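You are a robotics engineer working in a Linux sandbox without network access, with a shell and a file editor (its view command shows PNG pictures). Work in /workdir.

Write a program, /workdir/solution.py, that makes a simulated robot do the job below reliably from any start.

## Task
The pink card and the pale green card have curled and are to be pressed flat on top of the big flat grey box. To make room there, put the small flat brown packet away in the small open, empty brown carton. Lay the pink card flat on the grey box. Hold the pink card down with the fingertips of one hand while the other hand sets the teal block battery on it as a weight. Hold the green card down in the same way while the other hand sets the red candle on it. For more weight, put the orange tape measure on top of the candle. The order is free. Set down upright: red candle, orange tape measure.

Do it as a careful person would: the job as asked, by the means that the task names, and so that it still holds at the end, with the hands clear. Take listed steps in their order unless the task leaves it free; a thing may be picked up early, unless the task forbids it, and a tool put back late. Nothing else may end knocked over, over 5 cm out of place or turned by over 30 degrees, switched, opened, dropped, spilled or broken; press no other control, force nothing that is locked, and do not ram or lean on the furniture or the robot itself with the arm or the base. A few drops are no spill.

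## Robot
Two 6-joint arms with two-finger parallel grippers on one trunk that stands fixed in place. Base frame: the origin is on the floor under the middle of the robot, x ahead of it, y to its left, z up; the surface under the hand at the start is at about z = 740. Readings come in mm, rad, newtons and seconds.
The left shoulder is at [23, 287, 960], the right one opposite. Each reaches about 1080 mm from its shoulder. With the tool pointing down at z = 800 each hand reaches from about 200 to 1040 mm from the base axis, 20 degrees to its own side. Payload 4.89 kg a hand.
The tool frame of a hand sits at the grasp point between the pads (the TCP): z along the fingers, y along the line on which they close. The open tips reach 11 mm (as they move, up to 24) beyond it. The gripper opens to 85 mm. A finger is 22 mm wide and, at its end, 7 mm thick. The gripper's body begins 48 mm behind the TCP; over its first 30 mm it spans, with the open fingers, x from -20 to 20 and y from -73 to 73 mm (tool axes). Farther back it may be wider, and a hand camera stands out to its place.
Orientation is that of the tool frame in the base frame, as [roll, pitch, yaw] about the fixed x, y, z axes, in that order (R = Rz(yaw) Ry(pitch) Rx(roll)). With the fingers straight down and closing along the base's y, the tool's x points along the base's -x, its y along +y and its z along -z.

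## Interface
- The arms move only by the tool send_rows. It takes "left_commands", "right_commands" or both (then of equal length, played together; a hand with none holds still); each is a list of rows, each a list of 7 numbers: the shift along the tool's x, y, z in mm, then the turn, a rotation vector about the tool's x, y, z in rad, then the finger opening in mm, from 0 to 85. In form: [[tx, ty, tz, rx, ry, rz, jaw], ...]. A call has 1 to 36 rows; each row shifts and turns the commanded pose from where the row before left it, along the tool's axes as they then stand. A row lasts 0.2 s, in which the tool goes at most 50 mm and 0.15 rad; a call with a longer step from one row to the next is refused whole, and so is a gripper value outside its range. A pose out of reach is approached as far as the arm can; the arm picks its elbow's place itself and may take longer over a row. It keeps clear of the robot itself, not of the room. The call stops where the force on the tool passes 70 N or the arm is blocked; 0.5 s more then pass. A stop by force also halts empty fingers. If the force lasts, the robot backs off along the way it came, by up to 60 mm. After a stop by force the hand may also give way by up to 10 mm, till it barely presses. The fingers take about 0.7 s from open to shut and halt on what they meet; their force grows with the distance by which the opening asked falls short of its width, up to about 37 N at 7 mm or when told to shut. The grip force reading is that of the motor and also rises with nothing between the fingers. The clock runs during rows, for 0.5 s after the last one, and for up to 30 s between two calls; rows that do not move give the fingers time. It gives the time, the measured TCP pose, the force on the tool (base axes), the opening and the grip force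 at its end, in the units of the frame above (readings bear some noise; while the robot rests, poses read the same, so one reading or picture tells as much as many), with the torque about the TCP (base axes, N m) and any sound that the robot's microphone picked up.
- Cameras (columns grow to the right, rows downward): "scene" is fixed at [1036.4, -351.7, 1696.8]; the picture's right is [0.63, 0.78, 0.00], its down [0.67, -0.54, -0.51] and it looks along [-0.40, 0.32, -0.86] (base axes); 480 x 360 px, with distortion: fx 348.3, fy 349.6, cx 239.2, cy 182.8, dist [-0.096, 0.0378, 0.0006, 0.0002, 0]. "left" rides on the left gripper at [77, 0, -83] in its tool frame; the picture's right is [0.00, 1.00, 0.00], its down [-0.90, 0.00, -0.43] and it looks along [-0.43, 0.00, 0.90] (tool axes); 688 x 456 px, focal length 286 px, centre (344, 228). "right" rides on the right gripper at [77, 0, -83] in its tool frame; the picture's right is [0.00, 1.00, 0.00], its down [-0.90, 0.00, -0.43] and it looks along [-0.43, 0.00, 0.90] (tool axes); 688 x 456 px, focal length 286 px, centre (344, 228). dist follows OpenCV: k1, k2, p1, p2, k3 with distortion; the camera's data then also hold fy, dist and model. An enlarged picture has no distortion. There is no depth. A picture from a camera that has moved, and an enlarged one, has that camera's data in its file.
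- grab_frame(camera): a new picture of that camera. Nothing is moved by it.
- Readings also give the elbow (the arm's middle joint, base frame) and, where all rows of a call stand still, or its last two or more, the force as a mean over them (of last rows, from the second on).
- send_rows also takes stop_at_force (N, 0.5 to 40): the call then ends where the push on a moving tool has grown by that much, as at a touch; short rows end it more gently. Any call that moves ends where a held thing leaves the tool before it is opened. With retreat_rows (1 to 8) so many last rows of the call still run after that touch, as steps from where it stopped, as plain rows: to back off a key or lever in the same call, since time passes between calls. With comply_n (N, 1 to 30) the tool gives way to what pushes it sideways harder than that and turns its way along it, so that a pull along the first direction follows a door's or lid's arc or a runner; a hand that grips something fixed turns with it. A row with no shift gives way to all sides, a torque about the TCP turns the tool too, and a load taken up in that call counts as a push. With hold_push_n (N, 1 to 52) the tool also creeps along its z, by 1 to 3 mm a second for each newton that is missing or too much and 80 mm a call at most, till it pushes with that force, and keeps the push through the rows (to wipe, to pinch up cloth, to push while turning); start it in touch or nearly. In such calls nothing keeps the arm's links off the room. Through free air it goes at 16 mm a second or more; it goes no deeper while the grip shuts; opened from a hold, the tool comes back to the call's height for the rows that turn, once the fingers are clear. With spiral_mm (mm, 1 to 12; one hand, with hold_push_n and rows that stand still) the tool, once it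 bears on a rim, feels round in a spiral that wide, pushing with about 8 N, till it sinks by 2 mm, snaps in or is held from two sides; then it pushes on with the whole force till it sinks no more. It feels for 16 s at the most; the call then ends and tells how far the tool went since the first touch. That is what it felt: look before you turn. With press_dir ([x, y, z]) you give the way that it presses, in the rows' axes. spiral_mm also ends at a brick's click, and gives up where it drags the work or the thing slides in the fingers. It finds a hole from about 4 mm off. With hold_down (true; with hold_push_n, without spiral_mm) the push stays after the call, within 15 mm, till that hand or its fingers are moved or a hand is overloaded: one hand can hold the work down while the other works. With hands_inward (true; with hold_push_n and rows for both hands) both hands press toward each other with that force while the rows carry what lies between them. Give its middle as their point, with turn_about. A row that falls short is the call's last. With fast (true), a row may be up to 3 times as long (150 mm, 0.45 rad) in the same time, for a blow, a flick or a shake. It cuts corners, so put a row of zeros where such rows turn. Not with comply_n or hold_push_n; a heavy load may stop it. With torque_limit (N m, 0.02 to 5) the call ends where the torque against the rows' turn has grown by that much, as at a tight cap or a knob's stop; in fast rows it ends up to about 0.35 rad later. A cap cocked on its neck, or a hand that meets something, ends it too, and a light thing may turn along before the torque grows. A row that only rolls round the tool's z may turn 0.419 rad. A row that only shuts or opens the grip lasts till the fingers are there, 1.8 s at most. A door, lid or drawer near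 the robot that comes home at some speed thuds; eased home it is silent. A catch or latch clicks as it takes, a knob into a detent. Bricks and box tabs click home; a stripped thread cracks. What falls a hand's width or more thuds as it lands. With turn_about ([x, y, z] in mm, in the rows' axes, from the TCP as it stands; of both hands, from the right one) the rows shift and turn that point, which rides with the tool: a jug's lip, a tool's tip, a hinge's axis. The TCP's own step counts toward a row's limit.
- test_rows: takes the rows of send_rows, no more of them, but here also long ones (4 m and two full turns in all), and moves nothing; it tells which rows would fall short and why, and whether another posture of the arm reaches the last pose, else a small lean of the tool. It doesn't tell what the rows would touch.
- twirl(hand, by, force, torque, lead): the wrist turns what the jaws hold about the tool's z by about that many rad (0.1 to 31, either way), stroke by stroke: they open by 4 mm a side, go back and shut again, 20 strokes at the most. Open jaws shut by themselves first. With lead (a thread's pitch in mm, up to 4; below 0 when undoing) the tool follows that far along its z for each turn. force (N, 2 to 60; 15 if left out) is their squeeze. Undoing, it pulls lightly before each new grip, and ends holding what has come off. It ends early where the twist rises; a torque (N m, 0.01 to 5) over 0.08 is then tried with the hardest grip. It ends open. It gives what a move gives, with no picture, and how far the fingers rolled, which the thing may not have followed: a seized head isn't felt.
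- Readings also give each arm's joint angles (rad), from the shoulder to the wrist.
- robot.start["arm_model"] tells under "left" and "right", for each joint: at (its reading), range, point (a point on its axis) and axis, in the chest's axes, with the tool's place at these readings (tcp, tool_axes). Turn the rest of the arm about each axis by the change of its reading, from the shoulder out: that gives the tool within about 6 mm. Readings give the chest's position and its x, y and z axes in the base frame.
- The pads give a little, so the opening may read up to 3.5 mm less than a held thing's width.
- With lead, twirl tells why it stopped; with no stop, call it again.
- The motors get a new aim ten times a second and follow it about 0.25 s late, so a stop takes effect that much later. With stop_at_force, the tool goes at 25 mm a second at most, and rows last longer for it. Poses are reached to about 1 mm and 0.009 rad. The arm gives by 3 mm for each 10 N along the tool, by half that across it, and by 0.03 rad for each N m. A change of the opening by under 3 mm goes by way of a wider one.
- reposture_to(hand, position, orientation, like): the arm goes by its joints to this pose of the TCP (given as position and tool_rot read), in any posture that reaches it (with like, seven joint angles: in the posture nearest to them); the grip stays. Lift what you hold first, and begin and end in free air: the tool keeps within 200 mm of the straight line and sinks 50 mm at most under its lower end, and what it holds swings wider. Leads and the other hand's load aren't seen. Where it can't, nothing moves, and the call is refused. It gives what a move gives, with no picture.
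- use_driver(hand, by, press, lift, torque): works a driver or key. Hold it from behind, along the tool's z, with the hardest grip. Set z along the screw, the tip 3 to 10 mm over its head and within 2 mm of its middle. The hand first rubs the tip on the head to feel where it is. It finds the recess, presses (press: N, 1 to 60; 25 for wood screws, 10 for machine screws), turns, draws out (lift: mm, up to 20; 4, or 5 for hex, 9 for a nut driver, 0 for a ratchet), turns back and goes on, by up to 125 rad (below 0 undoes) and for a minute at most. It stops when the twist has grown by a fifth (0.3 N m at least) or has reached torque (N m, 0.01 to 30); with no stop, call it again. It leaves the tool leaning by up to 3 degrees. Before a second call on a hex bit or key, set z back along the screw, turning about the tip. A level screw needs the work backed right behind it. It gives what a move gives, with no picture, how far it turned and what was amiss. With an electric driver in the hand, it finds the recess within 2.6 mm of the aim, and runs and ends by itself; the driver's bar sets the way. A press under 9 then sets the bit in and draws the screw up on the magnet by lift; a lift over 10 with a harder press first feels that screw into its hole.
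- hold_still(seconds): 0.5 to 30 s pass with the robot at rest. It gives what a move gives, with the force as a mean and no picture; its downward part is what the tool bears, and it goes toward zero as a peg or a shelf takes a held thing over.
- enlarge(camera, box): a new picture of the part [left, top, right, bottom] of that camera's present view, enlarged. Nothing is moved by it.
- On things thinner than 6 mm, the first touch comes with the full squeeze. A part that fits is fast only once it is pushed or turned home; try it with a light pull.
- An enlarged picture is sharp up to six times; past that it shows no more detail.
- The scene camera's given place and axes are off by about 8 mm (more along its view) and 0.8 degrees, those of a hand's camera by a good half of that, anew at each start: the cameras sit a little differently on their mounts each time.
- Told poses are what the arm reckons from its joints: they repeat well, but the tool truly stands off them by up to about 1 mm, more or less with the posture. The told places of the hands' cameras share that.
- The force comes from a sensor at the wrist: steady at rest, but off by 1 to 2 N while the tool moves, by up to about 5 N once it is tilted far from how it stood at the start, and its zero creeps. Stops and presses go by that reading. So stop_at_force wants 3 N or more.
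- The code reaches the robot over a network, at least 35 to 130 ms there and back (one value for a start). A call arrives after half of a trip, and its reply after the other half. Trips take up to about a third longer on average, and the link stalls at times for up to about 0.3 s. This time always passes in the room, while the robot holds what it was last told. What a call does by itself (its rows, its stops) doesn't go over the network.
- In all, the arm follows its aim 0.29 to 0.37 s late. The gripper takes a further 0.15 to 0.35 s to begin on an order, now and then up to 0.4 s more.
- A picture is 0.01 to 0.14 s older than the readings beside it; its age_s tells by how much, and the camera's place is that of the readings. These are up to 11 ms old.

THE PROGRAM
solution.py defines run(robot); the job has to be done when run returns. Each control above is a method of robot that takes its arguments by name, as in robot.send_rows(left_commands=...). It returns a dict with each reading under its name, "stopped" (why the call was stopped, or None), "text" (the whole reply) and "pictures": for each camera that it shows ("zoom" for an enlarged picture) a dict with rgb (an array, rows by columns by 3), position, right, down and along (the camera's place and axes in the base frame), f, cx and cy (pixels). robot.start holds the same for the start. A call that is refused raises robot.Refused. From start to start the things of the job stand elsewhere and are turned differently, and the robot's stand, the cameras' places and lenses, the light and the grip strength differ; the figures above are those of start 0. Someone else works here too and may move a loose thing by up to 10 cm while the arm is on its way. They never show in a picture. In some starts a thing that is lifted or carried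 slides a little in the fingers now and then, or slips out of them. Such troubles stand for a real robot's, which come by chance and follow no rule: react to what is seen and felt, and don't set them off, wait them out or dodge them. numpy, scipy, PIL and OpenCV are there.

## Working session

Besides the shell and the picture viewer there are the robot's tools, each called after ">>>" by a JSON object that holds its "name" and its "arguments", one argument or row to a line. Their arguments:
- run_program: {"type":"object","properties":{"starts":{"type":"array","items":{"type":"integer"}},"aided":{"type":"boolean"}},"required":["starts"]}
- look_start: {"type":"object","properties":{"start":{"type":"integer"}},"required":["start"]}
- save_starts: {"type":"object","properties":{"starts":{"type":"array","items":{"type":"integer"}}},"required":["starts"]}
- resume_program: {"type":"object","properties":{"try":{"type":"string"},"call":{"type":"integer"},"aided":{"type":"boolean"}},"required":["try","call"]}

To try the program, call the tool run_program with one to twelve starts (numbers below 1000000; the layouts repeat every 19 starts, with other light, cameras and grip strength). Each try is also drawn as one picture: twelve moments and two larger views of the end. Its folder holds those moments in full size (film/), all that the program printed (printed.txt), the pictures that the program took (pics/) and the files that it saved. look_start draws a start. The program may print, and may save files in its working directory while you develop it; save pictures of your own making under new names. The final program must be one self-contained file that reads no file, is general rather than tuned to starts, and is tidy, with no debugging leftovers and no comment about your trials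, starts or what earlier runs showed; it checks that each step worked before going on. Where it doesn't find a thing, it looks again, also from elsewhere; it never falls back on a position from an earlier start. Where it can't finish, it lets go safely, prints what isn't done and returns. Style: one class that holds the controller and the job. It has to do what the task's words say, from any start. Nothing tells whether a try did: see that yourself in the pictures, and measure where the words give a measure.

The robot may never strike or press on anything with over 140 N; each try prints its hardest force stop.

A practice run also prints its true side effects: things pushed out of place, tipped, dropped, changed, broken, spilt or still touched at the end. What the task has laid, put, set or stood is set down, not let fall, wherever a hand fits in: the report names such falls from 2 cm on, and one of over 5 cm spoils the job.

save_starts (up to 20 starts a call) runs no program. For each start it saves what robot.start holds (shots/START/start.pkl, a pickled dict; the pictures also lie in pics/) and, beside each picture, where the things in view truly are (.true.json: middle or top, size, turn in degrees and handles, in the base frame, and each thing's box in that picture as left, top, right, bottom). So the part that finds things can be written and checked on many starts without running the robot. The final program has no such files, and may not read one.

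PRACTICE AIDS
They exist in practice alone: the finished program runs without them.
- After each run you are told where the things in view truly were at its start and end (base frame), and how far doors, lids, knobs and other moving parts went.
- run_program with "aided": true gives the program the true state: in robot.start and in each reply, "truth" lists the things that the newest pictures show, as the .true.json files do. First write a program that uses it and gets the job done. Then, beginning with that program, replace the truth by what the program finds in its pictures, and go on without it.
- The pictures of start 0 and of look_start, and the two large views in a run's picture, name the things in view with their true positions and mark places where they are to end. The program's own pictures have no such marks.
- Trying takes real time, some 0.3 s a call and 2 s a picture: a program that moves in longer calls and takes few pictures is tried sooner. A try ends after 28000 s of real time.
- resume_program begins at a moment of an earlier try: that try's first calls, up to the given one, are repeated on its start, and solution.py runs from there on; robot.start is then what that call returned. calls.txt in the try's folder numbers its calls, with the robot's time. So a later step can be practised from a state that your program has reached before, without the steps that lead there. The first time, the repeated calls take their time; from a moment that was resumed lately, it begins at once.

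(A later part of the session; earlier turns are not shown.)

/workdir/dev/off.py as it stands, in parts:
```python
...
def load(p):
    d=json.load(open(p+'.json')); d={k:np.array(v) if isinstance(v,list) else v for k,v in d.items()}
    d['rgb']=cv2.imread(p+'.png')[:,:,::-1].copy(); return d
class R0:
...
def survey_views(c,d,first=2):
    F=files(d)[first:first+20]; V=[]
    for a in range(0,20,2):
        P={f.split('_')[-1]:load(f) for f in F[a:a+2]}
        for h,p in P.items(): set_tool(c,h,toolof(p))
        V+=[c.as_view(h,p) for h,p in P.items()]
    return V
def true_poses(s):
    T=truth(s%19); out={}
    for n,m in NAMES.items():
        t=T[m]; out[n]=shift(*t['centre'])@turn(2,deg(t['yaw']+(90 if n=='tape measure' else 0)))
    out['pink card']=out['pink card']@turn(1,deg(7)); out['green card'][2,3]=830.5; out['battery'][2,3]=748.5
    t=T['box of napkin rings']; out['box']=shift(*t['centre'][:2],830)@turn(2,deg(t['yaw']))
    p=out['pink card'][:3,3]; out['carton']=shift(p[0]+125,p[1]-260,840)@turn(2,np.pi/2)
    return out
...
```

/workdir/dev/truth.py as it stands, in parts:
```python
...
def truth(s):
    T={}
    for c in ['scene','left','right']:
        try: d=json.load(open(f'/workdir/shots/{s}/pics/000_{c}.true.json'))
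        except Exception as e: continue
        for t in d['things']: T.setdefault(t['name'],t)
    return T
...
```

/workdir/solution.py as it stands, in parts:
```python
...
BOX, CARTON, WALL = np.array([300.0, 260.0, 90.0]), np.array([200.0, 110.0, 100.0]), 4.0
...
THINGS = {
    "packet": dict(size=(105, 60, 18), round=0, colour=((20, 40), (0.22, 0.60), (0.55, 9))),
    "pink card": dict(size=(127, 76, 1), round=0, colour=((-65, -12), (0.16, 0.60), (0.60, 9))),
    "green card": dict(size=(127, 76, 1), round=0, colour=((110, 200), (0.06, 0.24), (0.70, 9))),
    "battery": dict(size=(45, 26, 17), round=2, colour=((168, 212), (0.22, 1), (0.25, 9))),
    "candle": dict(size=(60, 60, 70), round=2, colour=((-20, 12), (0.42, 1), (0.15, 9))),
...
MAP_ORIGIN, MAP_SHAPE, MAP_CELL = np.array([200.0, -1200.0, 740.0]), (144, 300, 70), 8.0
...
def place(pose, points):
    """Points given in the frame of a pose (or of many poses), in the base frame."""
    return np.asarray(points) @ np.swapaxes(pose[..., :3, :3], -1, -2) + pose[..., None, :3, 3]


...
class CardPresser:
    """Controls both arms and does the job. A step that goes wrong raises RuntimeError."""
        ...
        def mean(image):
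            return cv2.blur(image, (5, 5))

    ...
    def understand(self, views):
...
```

```bash
cd /workdir && ls . dev runs && cat dev/off.py dev/t1.py dev/truth.py
```

```text
.:
dev
pics
runs
shots
solution.py
start0

dev:
P11.pkl
P13.pkl
P14.pkl
P8.pkl
V11.pkl
V13.pkl
V14.pkl
V8.pkl
a.png
b.png
cal.py
col.py
explore2.py
hands0.png
hands1.png
hands2.png
hands3.png
off.py
rect.py
scenes0.png
scenes1.png
st1.py
st2.py
st3.py
st4.py
t1.py
truth.py

runs:
002_start0
003_start11
003_start13
003_start14
003_start8
004_start1
004_start13
004_start16
import sys,time,glob,json,pickle; sys.path[:0]=['/workdir','/workdir/dev']
import numpy as np,cv2
import solution as S
from solution import *
from truth import truth,start
np.set_printoptions(precision=2,suppress=True,linewidth=200)
NAMES={'packet':'flat packet','pink card':'index card','green card':'green index card','battery':'teal nine volt battery','candle':'red pillar candle','tape measure':'orange tape measure'}
def load(p):
    d=json.load(open(p+'.json')); d={k:np.array(v) if isinstance(v,list) else v for k,v in d.items()}
    d['rgb']=cv2.imread(p+'.png')[:,:,::-1].copy(); return d
class R0:
    def __init__(s,n): s.start=start(n%19)
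CAM=np.eye(4); CAM[:3]=np.array([[0,1,0],[-.9026,0,-.4306],[-.4306,0,.9026],[77.6,.4,-83]]).T
def set_tool(c,h,T,gap=85):
    c.reading[h+'_position']=T[:3,3].copy(); c.reading[h+'_tool_rot']=Rotation.from_matrix(T[:3,:3]).as_euler('xyz')
    q=c.solve(h,T); q=q if np.isfinite(q).all() else c.solve(h,T,-1)
    c.reading[h+'_joint angles']=np.insert(q,2,0); c.reading[h+'_finger_gap']=gap
def toolof(p):
    T=np.eye(4); T[:3]=np.stack([p[k] for k in ('right','down','along','position')],1); return T@inv(CAM)
def files(d): return [f[:-4] for f in sorted(glob.glob(d+'/pics/*.png')) if 'scene' not in f and 'zoom' not in f]
def survey_views(c,d,first=2):
    F=files(d)[first:first+20]; V=[]
    for a in range(0,20,2):
        P={f.split('_')[-1]:load(f) for f in F[a:a+2]}
        for h,p in P.items(): set_tool(c,h,toolof(p))
        V+=[c.as_view(h,p) for h,p in P.items()]
    return V
def true_poses(s):
    T=truth(s%19); out={}
    for n,m in NAMES.items():
        t=T[m]; out[n]=shift(*t['centre'])@turn(2,deg(t['yaw']+(90 if n=='tape measure' else 0)))
    out['pink card']=out['pink card']@turn(1,deg(7)); out['green card'][2,3]=830.5; out['battery'][2,3]=748.5
    t=T['box of napkin rings']; out['box']=shift(*t['centre'][:2],830)@turn(2,deg(t['yaw']))
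    p=out['pink card'][:3,3]; out['carton']=shift(p[0]+125,p[1]-260,840)@turn(2,np.pi/2)
    return out
def err(P,Q,sym=180):
    a=np.degrees(np.arctan2(P[1,0],P[0,0])-np.arctan2(Q[1,0],Q[0,0]))
    return '%s %.0f'%((P[:3,3]-Q[:3,3]).round(0).astype(int).tolist(),(a+90)%180-90)
def report(c,s):
    T=true_poses(s); A=dict(c.at,box=c.box,carton=c.carton)
    print(s,' | '.join(n[:5]+' '+(err(A[n],T[n]) if A.get(n) is not None else 'MISSING') for n in T), 'tilt',A['pink card'][:3,2] if 'pink card' in A else '')
from off import *
for d,s in [('003',8),('003',11),('003',14),('004',1),('004',13),('004',16)]:
    c=CardPresser(R0(s)); V=survey_views(c,f'/workdir/runs/{d}_start{s}')
    c.centre=true_poses(s)['pink card'][:2,3]+(0,100)
    for h in SIDE: c.balance(h,[v for v in V if v['hand']==h])
    t=time.time(); c.calibrate(V); t1=time.time()
    for n in THINGS: c.locate(n,V)
    t2=time.time()
    c.carton,sc=c.find_carton(V); t3=time.time()
    c.box,sb=c.rectangle(V,BOX,BOX_TOP,c.at['green card'][:2,3],170,deg(np.arange(0,180,1.5)))
    report(c,s); print('   ',round(sc,2),round(sb,2),'t',np.diff([t,t1,t2,t3,time.time()]))
v=V[1]; im=v['rgb'][:,:,::-1].copy(); im[v['free']==0]//=2; im[v['free']==0,2]+=60
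cv2.imwrite('/workdir/dev/a.png',im)
import json,pickle,glob
def truth(s):
    T={}
    for c in ['scene','left','right']:
        try: d=json.load(open(f'/workdir/shots/{s}/pics/000_{c}.true.json'))
        except Exception as e: continue
        for t in d['things']: T.setdefault(t['name'],t)
    return T
def start(s): return pickle.load(open(f'/workdir/shots/{s}/start.pkl','rb'))
if __name__=='__main__':
    for s in range(19):
        T=truth(s); d=start(s)
        print('==',s,d['left_position'],d['left_tool_rot'],d['right_position'],d['right_tool_rot'],d['chest position'],d['pictures']['scene']['position'])
        for n in sorted(T):
            t=T[n]
            if 'moves' in t and 'carton' not in n and 'tin' not in n: continue
            print('   ',n,t.get('centre',t.get('top')),t.get('size',''),t.get('yaw',''),t.get('tilt',''),t.get('foot_top_z',''),t.get('now',''))
```

View /workdir/start0/pics/000_scene.png

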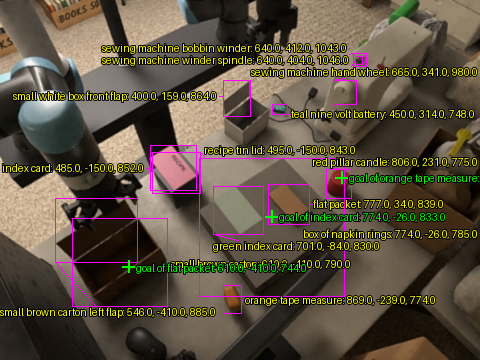

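View /workdir/dev/a.png

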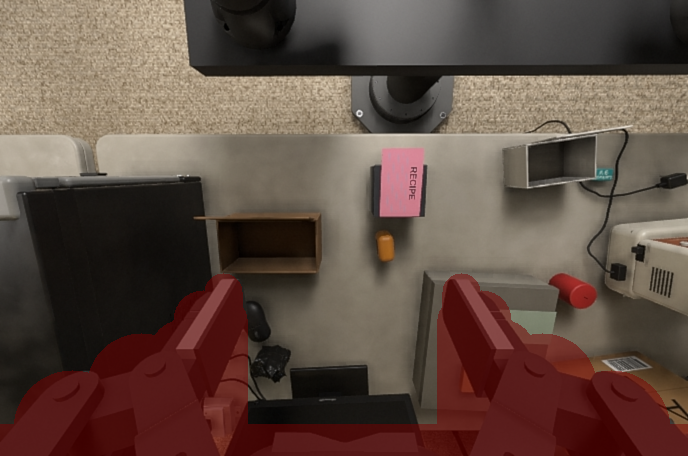

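```bash
cd /workdir && cat dev/st2.py | head -80; python3 - <<'E'
import sys; sys.path.insert(0,'dev')
from truth import *
for n,t in truth(0).items(): print(n,{k:v for k,v in t.items() if k not in('name','box')})
from off import *
for s in range(19):
    T=true_poses(s); print(s,' '.join('%s(%.0f,%.0f,%.0f)'%(n[:5],*P[:2,3],np.degrees(np.arctan2(P[1,0],P[0,0]))) for n,P in T.items()))
E
ls runs/004_start13 runs/004_start13/pics | head -100
```

```text
import sys,time,pickle; sys.path.insert(0,'/workdir/dev')
from cal import *
from truth import truth
from scipy import ndimage
def half(K): 
    K=K.copy(); K[:2]/=2; K[:2,2]-=.25; return K
FREE=cv2.resize(free(),(344,228),interpolation=cv2.INTER_NEAREST)
INV=np.linspace(1/1500,1/150,110)
def prep(v):
    g=cv2.resize(v['rgb'].astype(np.float32).mean(2),(344,228),interpolation=cv2.INTER_AREA)
    return np.sqrt(g+4)
def sweep(ref,others,win=5,th=.7,un=.1,eps=.015):
    g=ref['g']; H,W=g.shape; n=len(INV); K=half(ref['K']); Ki=np.linalg.inv(K)
    b=lambda a: cv2.blur(a,(win,win))
    gm=b(g); gv=b(g*g)-gm*gm+eps
    ok=cv2.erode(FREE,np.ones((win,win)),borderValue=0,borderType=cv2.BORDER_CONSTANT)
    sc=np.zeros((n,H,W),np.float32)
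    Ds=[np.linalg.inv(o['T'])@ref['T'] for o in others]
    for i,w in enumerate(INV):
        cnt=0
        for o,D in zip(others,Ds):
            M=K@(D[:3,:3]+np.outer(D[:3,3],[0,0,w]))@Ki
            a=cv2.warpPerspective(o['g'],M,(W,H),flags=cv2.INTER_LINEAR|cv2.WARP_INVERSE_MAP)
            v=cv2.warpPerspective(ok,M,(W,H),flags=cv2.INTER_NEAREST|cv2.WARP_INVERSE_MAP)
            am=b(a)
            sc[i]+=v*np.maximum(2*(b(a*g)-am*gm)/(b(a*a)-am*am+gv),0); cnt=cnt+v
        sc[i]/=np.maximum(cnt,2)
    k=sc.argmax(0); best=sc.max(0)
    second=np.where(np.abs(np.arange(n,dtype=np.int8)[:,None,None]-k.astype(np.int8))>3,sc,0).max(0)
    good=(best>th)&(best-second>un)&(ok>0)&(k>0)&(k<n-1)
    v,u=np.nonzero(good); kk=k[good]
    l,m,r=sc[kk-1,v,u],sc[kk,v,u],sc[kk+1,v,u]
    w=INV[kk]+(INV[1]-INV[0])*.5*(l-r)/(l-2*m+r-1e-6)
    P=(np.stack([u,v,np.ones_like(u)],1)@Ki.T/w[:,None])@ref['T'][:3,:3].T+ref['T'][:3,3]
    return P,u,v
def cloud(V,**kw):
    for v in V: v['g']=prep(v)
    out=[]
    for c in V:
        o=sorted([x for x in V if x is not c and x['cam']==c['cam']],key=lambda x:np.linalg.norm(x['T'][:3,3]-c['T'][:3,3]))[:4]
        out.append(sweep(c,o,**kw)[0])
    return out
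def rect(im,c,sz,yaw,col):
    a=np.radians(yaw); R=np.array([[np.cos(a),-np.sin(a)],[np.sin(a),np.cos(a)]])
    P=np.array(c[:2])+(np.array([[1,1],[1,-1],[-1,-1],[-1,1]])*np.array(sz[:2])/2)@R.T
    cv2.polylines(im,[np.c_[(Y1-P[:,1])/2.5,(X1-P[:,0])/2.5].round().astype(int)],True,col,1)
def draw(s,P):
    global X1,Y1
    T=truth(s); cx,cy=T['index card']['centre'][:2]; X1=cx+800; Y1=cy+1100
    P=P[np.argsort(P[:,2])]
    im=np.zeros((400,760,3),np.uint8)
    r=((X1-P[:,0])/2.5).astype(int); c=((Y1-P[:,1])/2.5).astype(int); ok=(r>=0)&(r<400)&(c>=0)&(c<760)
    im[r[ok],c[ok]]=cv2.applyColorMap(np.clip((P[ok,2]-700)/450*255,0,255).astype(np.uint8)[:,None],cv2.COLORMAP_TURBO)[:,0]
    for c,sz,yaw in [((cx+192,cy-512),(180,416),-89),((cx+535,cy-145),(385,140),-87),((cx+159,cy+696),(417,163),-86)]: rect(im,c,sz,yaw,(200,200,200))
    for n in ['box of napkin rings','red pillar candle','orange tape measure','teal nine volt battery']: rect(im,T[n]['centre'],T[n]['size'],T[n]['yaw'],(200,200,200))
    return im
def fuse(out,tol=8,need=2):
    from scipy.spatial import cKDTree
    out=[P[(P[:,2]>750)&(P[:,2]<1250)&(P[:,0]>200)&(P[:,0]<1350)] for P in out]
    trees=[cKDTree(P) for P in out]; P=np.vstack(out)
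    votes=sum(t.query(P,distance_upper_bound=tol)[0]<tol for t in trees)
    return P[votes>need]
if __name__=='__main__':
    ims=[]
    for s in (8,11,13,14):
        V=pickle.load(open(f'/workdir/dev/V{s}.pkl','rb'))[2:]
        t=time.time(); out=cloud(V); t1=time.time(); P=fuse(out); print(t1-t,time.time()-t1,len(P))
        pickle.dump(out,open(f'/workdir/dev/P{s}.pkl','wb'))
        ims.append(draw(s,P))
    cv2.imwrite('/workdir/dev/b.png',np.vstack([np.hstack(ims[:2]),np.hstack(ims[2:])]))
flat packet {'centre': [777.0, 34.0, 839.0], 'size': [105.0, 60.0, 18.0], 'yaw': 177.0, 'tilt': 0, 'foot_top_z': [830.0, 848.0]}
small brown carton inside {'top': [610.0, -410.0, 744.0], 'size': [96.0, 186.0], 'yaw': 0.0}
index card {'centre': [485.0, -150.0, 852.0], 'size': [127.0, 76.0, 2.0], 'yaw': 0.0, 'tilt': 7, 'foot_top_z': [843.0, 860.0]}
box of napkin rings {'centre': [774.0, -26.0, 785.0], 'size': [300.0, 260.0, 90.0], 'yaw': -93.0, 'tilt': 0, 'foot_top_z': [740.0, 830.0]}
teal nine volt battery {'centre': [450.0, 314.0, 748.0], 'size': [45.0, 26.0, 17.0], 'yaw': 35.0, 'tilt': 0, 'foot_top_z': [740.0, 757.0]}
green index card {'centre': [701.0, -84.0, 830.0], 'size': [127.0, 1.0, 76.0], 'yaw': 177.0, 'tilt': 90, 'foot_top_z': [830.0, 831.0]}
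red pillar candle {'centre': [806.0, 231.0, 775.0], 'size': [60.0, 60.0, 70.0], 'yaw': -124.0, 'tilt': 0, 'foot_top_z': [740.0, 810.0]}
orange tape measure {'centre': [869.0, -239.0, 774.0], 'size': [36.0, 60.0, 68.0], 'yaw': 72.0, 'tilt': 0, 'foot_top_z': [740.0, 808.0]}
small brown carton left flap {'centre': [546.0, -410.0, 885.0], 'handles': [[538.0, -410.0, 930.0]], 'moves': 'turns', 'axis': [0.0, -1.0, 0.0], 'pivot': [555.0, -410.0, 841.0], 'now': 100.1, 'shut_open': [0.0, 150.0]}
sewing machine hand wheel {'centre': [665.0, 341.0, 980.0], 'handles': [[665.0, 339.0, 980.0]], 'moves': 'turns', 'axis': [0.07, -1.0, 0.0], 'pivot': [664.0, 355.0, 980.0], 'now': -0.0, 'shut_open': [0.0, 360.0]}
small brown carton {'centre': [610.0, -410.0, 790.0], 'size': [110.0, 200.0, 100.0], 'yaw': 0.0, 'tilt': 0, 'foot_top_z': [740.0, 840.0]}
sewing machine winder spindle {'centre': [640.0, 404.0, 1046.0], 'moves': 'turns', 'axis': [0.0, 0.0, 1.0], 'pivot': [640.0, 404.0, 1043.0], 'now': -0.0, 'shut_open': [0.0, 360.0]}
sewing machine bobbin winder {'centre': [640.0, 412.0, 1043.0], 'handles': [[639.0, 423.0, 1048.0]], 'moves': 'slides', 'axis': [0.07, -1.0, 0.0], 'now': 0.0, 'shut_open': [0.0, 12.0]}
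small white box front flap {'centre': [400.0, 159.0, 864.0], 'handles': [[399.0, 158.0, 898.0]], 'moves': 'turns', 'axis': [0.14, -0.99, 0.0], 'pivot': [403.0, 159.0, 830.0], 'now': 92.0, 'shut_open': [0.0, 150.0]}
sewing machine stitch dial {'centre': [587.0, 423.0, 980.0], 'handles': [[581.0, 423.0, 980.0]], 'moves': 'turns', 'axis': [1.0, 0.07, 0.0], 'pivot': [596.0, 424.0, 980.0], 'now': 0.0, 'shut_open': [0.0, 144.0]}
recipe tin lid {'centre': [495.0, -150.0, 843.0], 'handles': [[451.0, -150.0, 850.0]], 'moves': 'turns', 'axis': [0.0, 1.0, 0.0], 'pivot': [552.0, -150.0, 843.0], 'now': -0.0, 'shut_open': [0.0, 100.0]}
0 packe(777,34,177) pink (485,-150,0) green(701,-84,177) batte(450,314,35) candl(806,231,-124) tape (869,-239,162) box(774,-26,-93) carto(610,-410,90)
1 packe(624,-90,3) pink (385,-150,0) green(688,35,3) batte(373,322,-176) candl(402,18,-39) tape (645,-326,-120) box(621,-30,93) carto(510,-410,90)
2 packe(670,50,-90) pink (485,-50,0) green(792,-20,-90) batte(470,410,-90) candl(714,233,-158) tape (866,-197,156) box(730,50,0) carto(610,-310,90)
3 packe(620,31,-97) pink (435,-50,0) green(733,-54,-97) batte(432,429,-2) candl(732,332,-51) tape (790,-171,-94) box(680,23,-7) carto(560,-310,90)
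4 packe(600,-101,-2) pink (385,-150,0) green(674,19,-2) batte(381,324,-85) candl(718,314,-146) tape (638,-269,73) box(602,-41,88) carto(510,-410,90)
5 packe(836,-5,177) pink (535,-100,0) green(760,-124,177) batte(522,442,-169) candl(645,254,-129) tape (780,-284,-83) box(833,-65,-93) carto(660,-360,90)
6 packe(721,143,176) pink (435,-50,0) green(643,25,176) batte(414,420,14) candl(513,352,138) tape (651,-157,88) box(717,83,-94) carto(560,-310,90)
7 packe(755,44,80) pink (435,-100,0) green(647,135,80) batte(420,360,-90) candl(573,273,67) tape (782,-153,-83) box(696,55,170) carto(560,-360,90)
8 packe(643,370,-79) pink (435,300,0) green(776,325,-79) batte(420,760,-90) candl(753,811,-63) tape (713,152,101) box(702,382,11) carto(560,40,90)
9 packe(693,25,-91) pink (485,-150,0) green(814,-46,-91) batte(470,310,-90) candl(530,45,2) tape (822,-297,162) box(753,25,-1) carto(610,-410,90)
10 packe(690,35,-77) pink (485,0,0) green(824,-5,-77) batte(470,460,-90) candl(842,314,41) tape (853,-175,-111) box(748,49,13) carto(610,-260,90)
11 packe(813,127,-94) pink (435,-100,0) green(930,49,-94) batte(420,360,-90) candl(770,365,-42) tape (575,-163,-111) box(873,123,-4) carto(560,-360,90)
12 packe(662,76,-174) pink (435,-100,0) green(605,-53,-174) batte(420,360,-90) candl(769,356,140) tape (566,-199,-72) box(668,16,-84) carto(560,-360,90)
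13 packe(852,11,-84) pink (635,-100,0) green(982,-45,-84) batte(620,360,-90) candl(745,273,-8) tape (903,-221,-74) box(912,18,6) carto(760,-360,90)
14 packe(715,-270,99) pink (385,-350,0) green(584,-220,99) batte(370,110,-90) candl(725,139,151) tape (705,-577,75) box(656,-279,-171) carto(510,-610,90)
15 packe(682,69,170) pink (435,-100,0) green(593,-40,170) batte(420,360,-90) candl(737,320,-89) tape (848,-248,-79) box(672,10,-100) carto(560,-360,90)
16 packe(810,52,87) pink (385,-150,0) green(692,128,87) batte(370,310,-90) candl(632,265,156) tape (525,-167,6) box(750,55,177) carto(510,-410,90)
17 packe(611,-62,-87) pink (435,-100,0) green(736,-126,-87) batte(420,360,-90) candl(539,290,-85) tape (811,-245,153) box(671,-59,3) carto(560,-360,90)
18 packe(672,84,179) pink (435,-100,0) green(600,-37,179) batte(424,365,-84) candl(681,258,-37) tape (704,-231,-9) box(671,24,-91) carto(560,-360,90)
runs/004_start13:
calls.txt
film
film.png
pics
printed.txt
solution.py

runs/004_start13/pics:
000_left.json
000_left.png
000_right.json
000_right.png
000_scene.json
000_scene.png
003_left.json
003_left.png
004_right.json
004_right.png
007_left.json
007_left.png
008_right.json
008_right.png
010_left.json
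010_left.png
011_right.json
011_right.png
014_left.json
014_left.png
015_right.json
015_right.png
017_left.json
017_left.png
018_right.json
018_right.png
020_left.json
020_left.png
021_right.json
021_right.png
024_left.json
024_left.png
025_right.json
025_right.png
027_left.json
027_left.png
028_right.json
028_right.png
031_left.json
031_left.png
032_right.json
032_right.png
034_left.json
034_left.png
035_right.json
035_right.png
039_right.json
039_right.png
041_right.json
041_right.png
044_right.json
044_right.png
046_right.json
046_right.png
047_zoom.json
047_zoom.png
049_right.json
049_right.png
050_zoom.json
050_zoom.png
053_right.json
053_right.png
055_right.json
055_right.png
057_right.json
057_right.png
060_right.json
060_right.png
062_right.json
062_right.png
```

```bash
cd /workdir && python3 - <<'E'
import cv2,numpy as np
F=['039_right','041_right','044_right','046_right','049_right','053_right','055_right','057_right','060_right']
I=[cv2.resize(cv2.imread(f'runs/004_start13/pics/{f}.png'),(560,371),interpolation=cv2.INTER_AREA) for f in F]
cv2.imwrite('dev/a.png',np.vstack([np.hstack(I[i:i+3]) for i in (0,3,6)]))
E
cat runs/004_start13/printed.txt | head -40; cat runs/004_start13/calls.txt | tail -30 | cut -c1-200
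```

```text
pink [ 630.61050329 -104.61294245  850.        ]
25 20.3 s grab_frame
26 22.7 s send_rows
27 22.8 s grab_frame
28 22.9 s grab_frame
29 25.2 s send_rows
30 25.3 s grab_frame
31 25.4 s grab_frame
32 29.4 s send_rows
33 31.3 s send_rows
34 31.3 s grab_frame
35 32.9 s send_rows
36 33.0 s grab_frame
37 35.1 s send_rows
38 35.1 s grab_frame
39 36.3 s send_rows
40 36.3 s grab_frame
41 36.4 s enlarge
42 38.7 s send_rows
43 38.8 s grab_frame
44 38.9 s enlarge
45 41.3 s send_rows
46 41.4 s grab_frame
47 43.3 s send_rows
48 43.4 s grab_frame
49 44.7 s send_rows
50 44.8 s grab_frame
51 47.8 s send_rows
52 47.8 s grab_frame
53 49.2 s send_rows
54 49.2 s grab_frame
```

View /workdir/dev/a.png

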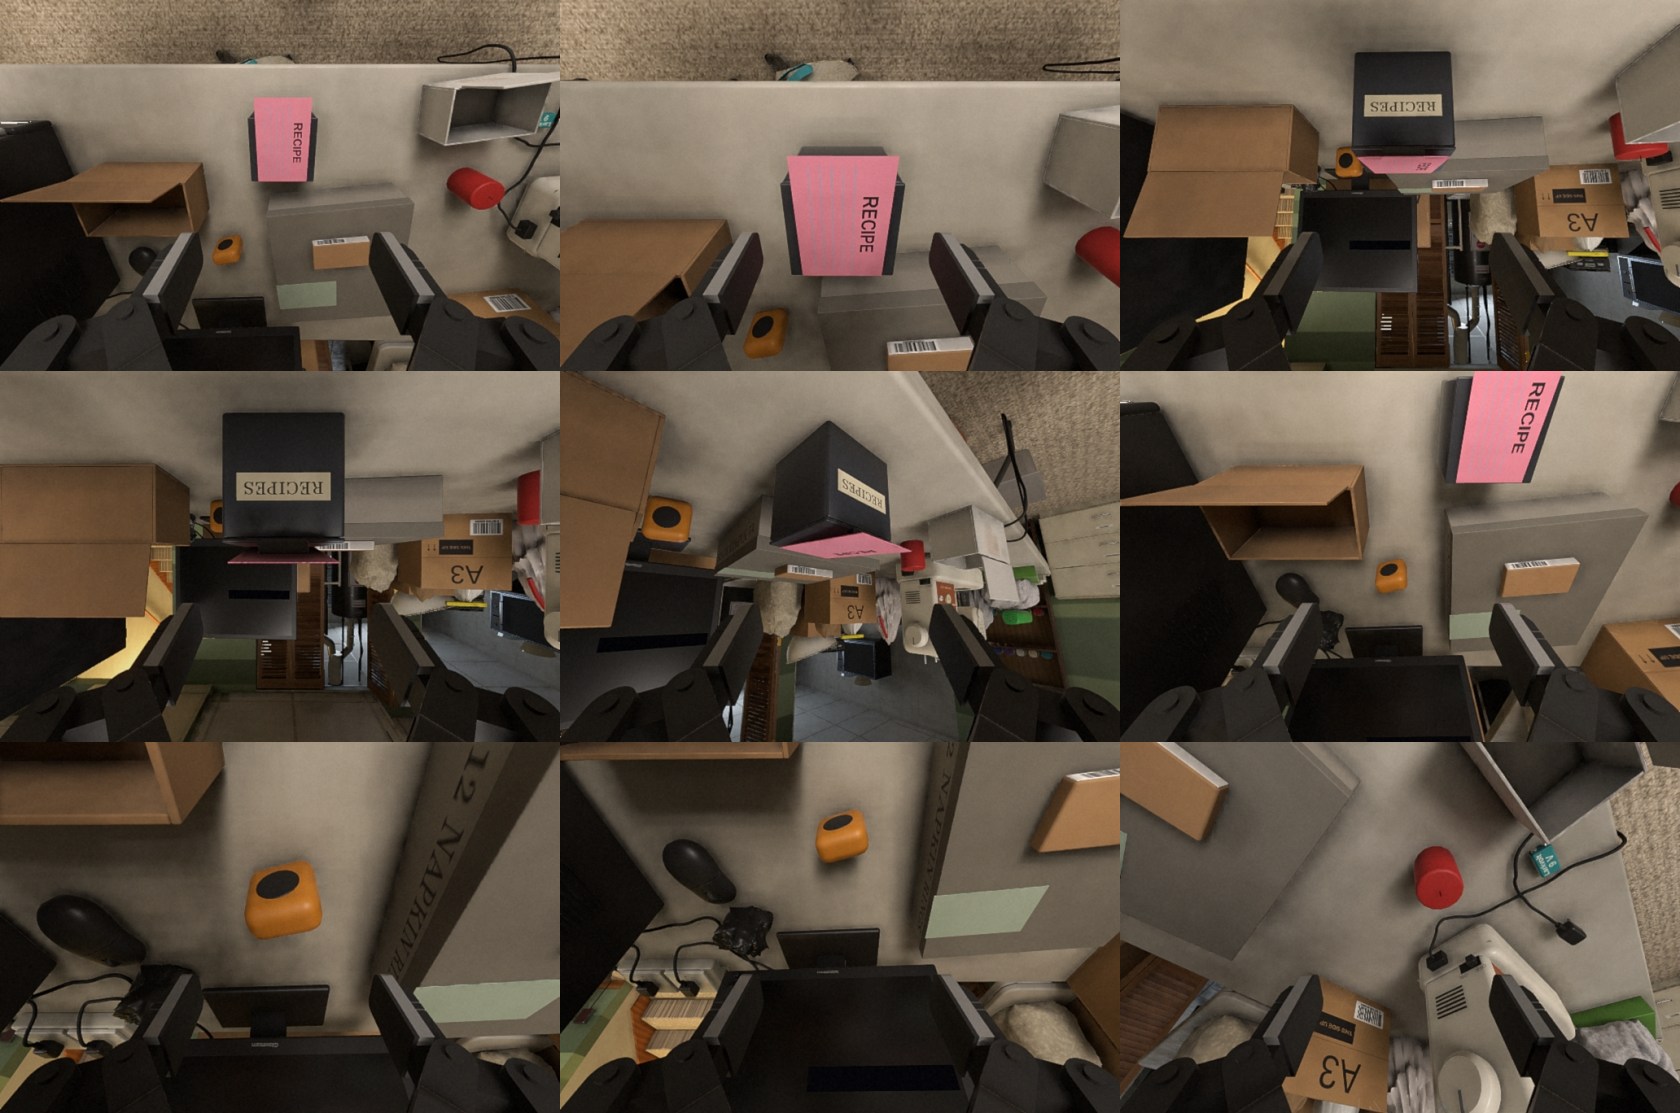

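```bash
cd /workdir/dev && cat > t2.py <<'E'
from off import *
ims=[]
for d,s in [('004',1),('004',13),('004',16),('003',8),('003',11),('003',14)]:
    c=CardPresser(R0(s)); V=survey_views(c,f'/workdir/runs/{d}_start{s}')
    c.centre=true_poses(s)['pink card'][:2,3]+(0,100)
    keep={}
    pc=c.point_cloud
    def pc2(v): keep['P']=pc(v); return keep['P']
    c.point_cloud=pc2
    t=time.time(); c.understand(V); print(s,time.time()-t,len(keep['P']))
    pickle.dump(dict(P=keep['P'],at=c.at,box=c.box,carton=c.carton,mount=c.mount,white=c.white),open(f'M{s}.pkl','wb'))
    for p,z in c.fixtures[3:]: print('   ',p[:3,3],np.array(z))
    H=(c.clutter==0).sum(2)*8.
    im=cv2.applyColorMap(np.clip(H/450*255,0,255).astype(np.uint8),cv2.COLORMAP_TURBO)[::-1,::-1]
    im=cv2.resize(im,None,fx=2.6,fy=2.6,interpolation=cv2.INTER_NEAREST)
    def rect(P,sz,col):
        Q=place(P,np.array([[1,1,0],[1,-1,0],[-1,-1,0],[-1,1,0]])*np.array(sz)/2)
        u=(299.5-(Q[:,1]-MAP_ORIGIN[1])/8)*2.6; v=(143.5-(Q[:,0]-MAP_ORIGIN[0])/8)*2.6
        cv2.polylines(im,[np.c_[u,v].round().astype(int)],True,col,1)
    for n,P in c.at.items(): rect(P,THINGS[n]['size'],(255,255,255))
    rect(c.box,BOX,(255,255,255)); rect(c.carton,CARTON,(255,255,255))
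    ims.append(im)
cv2.imwrite('b.png',np.vstack([np.hstack(ims[i:i+2]) for i in (0,2,4)]))
E
python3 t2.py
```

```text
1 19.04672360420227 190727
    [ 506. -510.  790.] [  4. 110. 100.]
    [ 506. -314.  790.] [  4. 110. 100.]
    [ 559. -412.  790.] [200.   4. 100.]
    [ 453.   -412.    839.41] [200.     4.   198.81]
    [ 443.   -412.    889.41] [200.    20.    98.81]
13 18.317759037017822 160960
    [ 760. -462.  790.] [  4. 110. 100.]
    [ 760. -266.  790.] [  4. 110. 100.]
    [ 813. -364.  790.] [200.   4. 100.]
    [ 707.   -364.    839.75] [200.     4.   199.49]
    [ 697.   -364.    889.75] [200.    20.    99.49]
16 18.481714010238647 185327
    [ 506. -510.  790.] [  4. 110. 100.]
    [ 506. -314.  790.] [  4. 110. 100.]
    [ 559. -412.  790.] [200.   4. 100.]
    [ 453.   -412.    839.86] [200.     4.   199.73]
    [ 443.   -412.    889.86] [200.    20.    99.73]
8 18.164364337921143 207339
    [562. -62. 790.] [  4. 110. 100.]
    [562. 134. 790.] [  4. 110. 100.]
    [615.  36. 790.] [200.   4. 100.]
    [509.    36.   842.05] [200.    4.  204.1]
    [499.    36.   892.05] [200.   20.  104.1]
11 18.002546072006226 186869
    [ 562. -460.  790.] [  4. 110. 100.]
    [ 562. -264.  790.] [  4. 110. 100.]
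    [ 615. -362.  790.] [200.   4. 100.]
    [ 509.   -362.    839.92] [200.     4.   199.84]
    [ 499.   -362.    889.92] [200.    20.    99.84]
14 18.26445245742798 210337
    [ 512. -710.  790.] [  4. 110. 100.]
    [ 512. -514.  790.] [  4. 110. 100.]
    [ 565. -612.  790.] [200.   4. 100.]
    [ 459.   -612.    840.13] [200.     4.   200.27]
    [ 449.   -612.    890.13] [200.    20.   100.27]
```

View /workdir/dev/b.png

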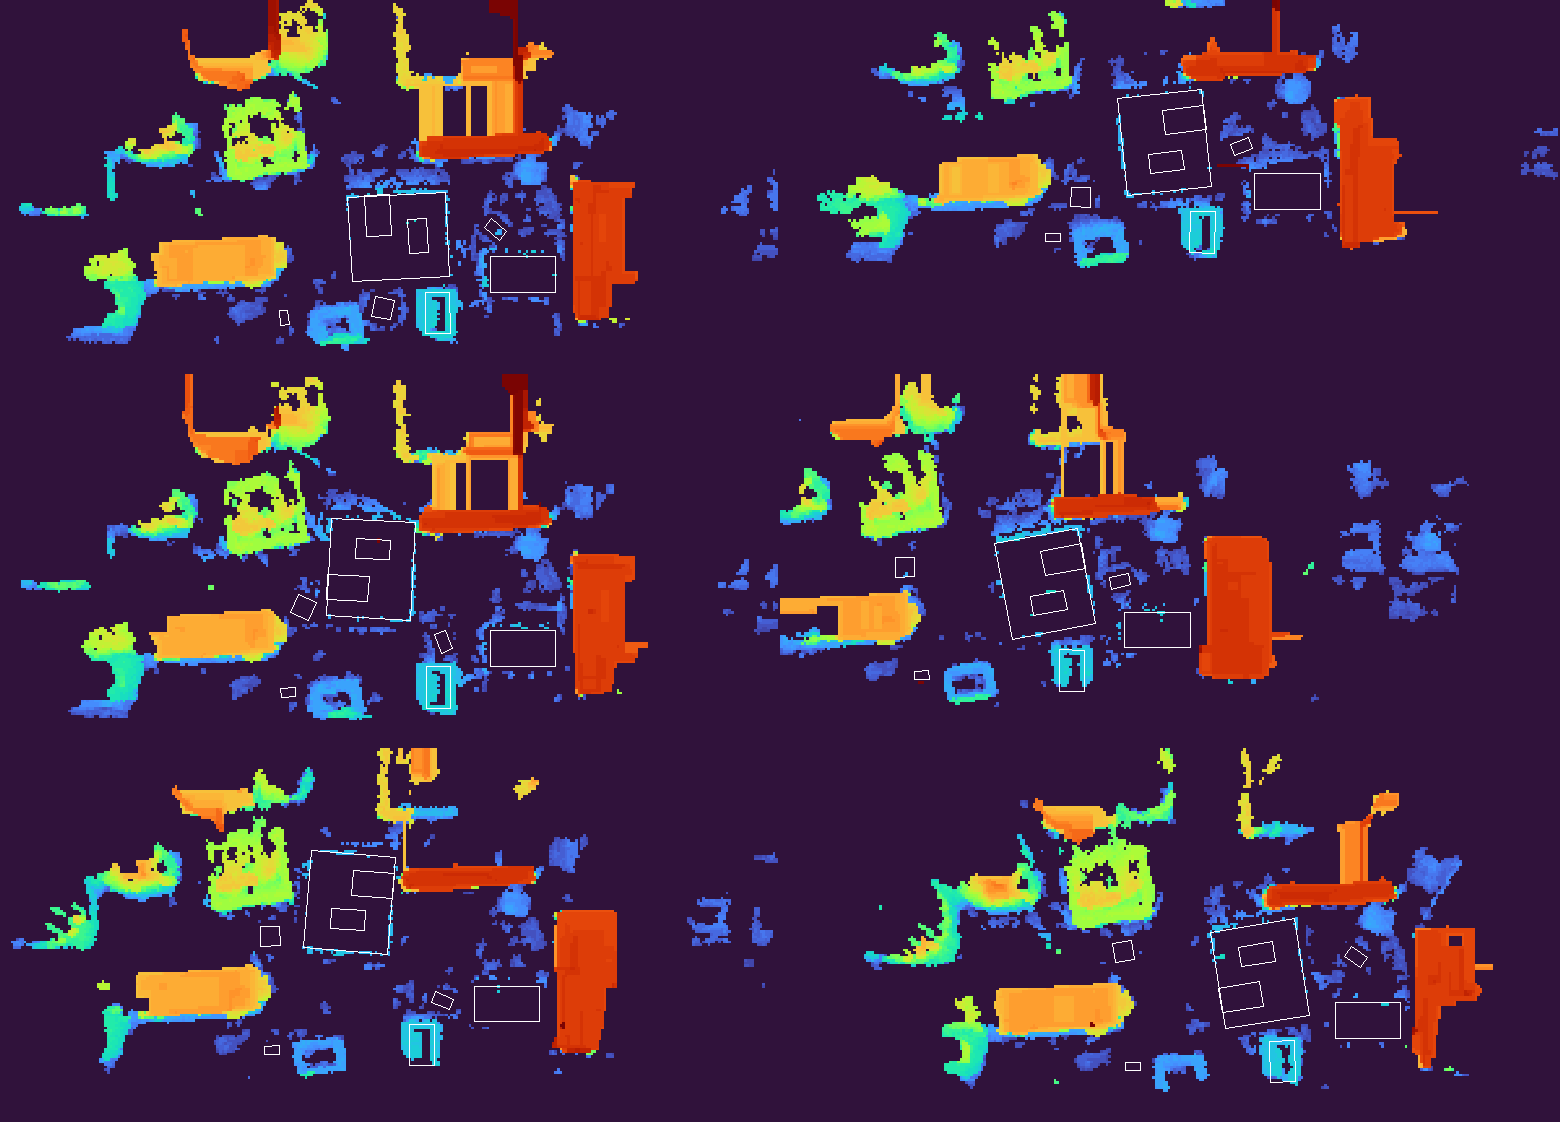

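```bash
cd /workdir/dev && cat > t3.py <<'E'
from off import *
for s in (1,13,16,8,11,14):
    M=pickle.load(open(f'M{s}.pkl','rb')); P=M['P']; P=P[P[:,2]>780]
    cells=np.round((P-MAP_ORIGIN)/MAP_CELL).astype(int)
    g=np.zeros(MAP_SHAPE,int); np.add.at(g,tuple(cells.T),1)
    lab,n=ndimage.label(g>0,np.ones((3,3,3)))
    cnt=np.bincount(lab[tuple(cells.T)])
    c0=true_poses(s)['pink card'][:3,3]*(1,1,0)
    out=[]
    for k in np.argsort(cnt[1:])+1:
        Q=P[lab[tuple(cells.T)]==k]-c0
        m=Q.mean(0)
        if Q[:,2].max()>880 and -300<m[0]<600 and -650<m[1]<900: out.append('%d:%s'%(cnt[k],m.round().astype(int).tolist()))
    print(s,' '.join(out))
E
python3 t3.py
```

```text
1 15:[-16, -585, 988] 20:[-20, -540, 974] 23:[161, -527, 1115] 30:[313, 736, 914] 54:[404, -417, 1048] 76:[556, 623, 915] 105:[383, -593, 1109] 137:[310, -420, 911] 150:[197, -550, 1112] 151:[350, -555, 1113] 167:[108, -601, 1108] 814:[396, -419, 932] 989:[55, -259, 929] 2147:[355, -463, 1111] 7834:[65, -459, 1091] 8869:[-20, 259, 816] 11846:[499, 839, 890] 14628:[60, 899, 870] 15496:[153, 629, 1022] 20570:[475, 533, 917] 25137:[496, -121, 954]
13 1:[550, 625, 992] 16:[226, 512, 979] 20:[205, -58, 1214] 21:[356, 681, 878] 23:[331, -424, 1052] 26:[200, -140, 1226] 35:[581, 640, 972] 45:[-41, -459, 1086] 54:[209, 789, 1035] 110:[103, 712, 991] 118:[-40, -465, 1126] 127:[263, -426, 917] 208:[393, 752, 826] 272:[314, -417, 856] 433:[-18, -514, 926] 490:[-16, -556, 969] 597:[-15, -559, 1039] 1466:[53, -264, 930] 1949:[-12, -478, 874] 5377:[-35, 301, 831] 8397:[497, 836, 870] 10465:[154, -490, 1097] 12693:[470, 529, 920] 35896:[104, 739, 935] 60564:[302, 35, 866]
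16 1:[412, -425, 959] 13:[311, 699, 927] 15:[563, -315, 1230] 15:[-16, -558, 951] 15:[453, 182, 1219] 17:[568, 626, 918] 17:[338, -419, 1057] 22:[130, -639, 1090] 40:[275, -424, 912] 83:[176, -550, 1109] 104:[321, -418, 905] 139:[94, -601, 1109] 417:[566, 824, 979] 1051:[55, -258, 931] 5579:[-36, 302, 821] 10018:[500, 829, 883] 13919:[181, -470, 1085] 19778:[476, 530, 918] 28490:[110, 753, 946] 59765:[419, 66, 883]
8 2:[350, -415, 1094] 14:[-33, 465, 1199] 20:[70, -394, 1158] 24:[-3, -400, 1104] 43:[36, -620, 1091] 65:[574, 569, 909] 95:[565, 830, 992] 121:[401, -423, 1059] 368:[-85, 314, 896] 764:[284, -422, 884] 771:[397, -423, 893] 1264:[55, -270, 934] 7161:[511, 803, 874] 24808:[149, 600, 972] 25347:[479, 518, 923] 35750:[183, -507, 1110] 60231:[384, -5, 885]
11 16:[62, -433, 1195] 23:[366, -419, 1053] 32:[9, -410, 1139] 33:[116, 550, 923] 36:[185, -591, 1120] 40:[228, 516, 978] 47:[297, -422, 919] 50:[166, 507, 880] 55:[-90, 352, 891] 146:[103, 708, 993] 185:[-18, -513, 926] 348:[304, -420, 833] 820:[398, -423, 894] 1181:[55, -264, 928] 13171:[159, -484, 1104] 18882:[472, 896, 892] 24423:[481, 527, 922] 28587:[119, 705, 952] 59049:[449, 56, 881]
14 1:[573, 561, 982] 8:[357, 723, 877] 10:[336, 691, 916] 12:[291, -637, 1063] 13:[-59, 700, 913] 13:[114, 589, 1218] 15:[48, -373, 926] 15:[74, -422, 1047] 17:[68, -426, 965] 25:[96, -404, 1161] 36:[343, -549, 1115] 51:[-25, -508, 920] 92:[254, -425, 903] 126:[398, -572, 1105] 1262:[54, -255, 929] 12045:[197, -451, 1060] 37306:[544, 541, 923] 38435:[115, 752, 956] 61664:[362, -1, 874]
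```

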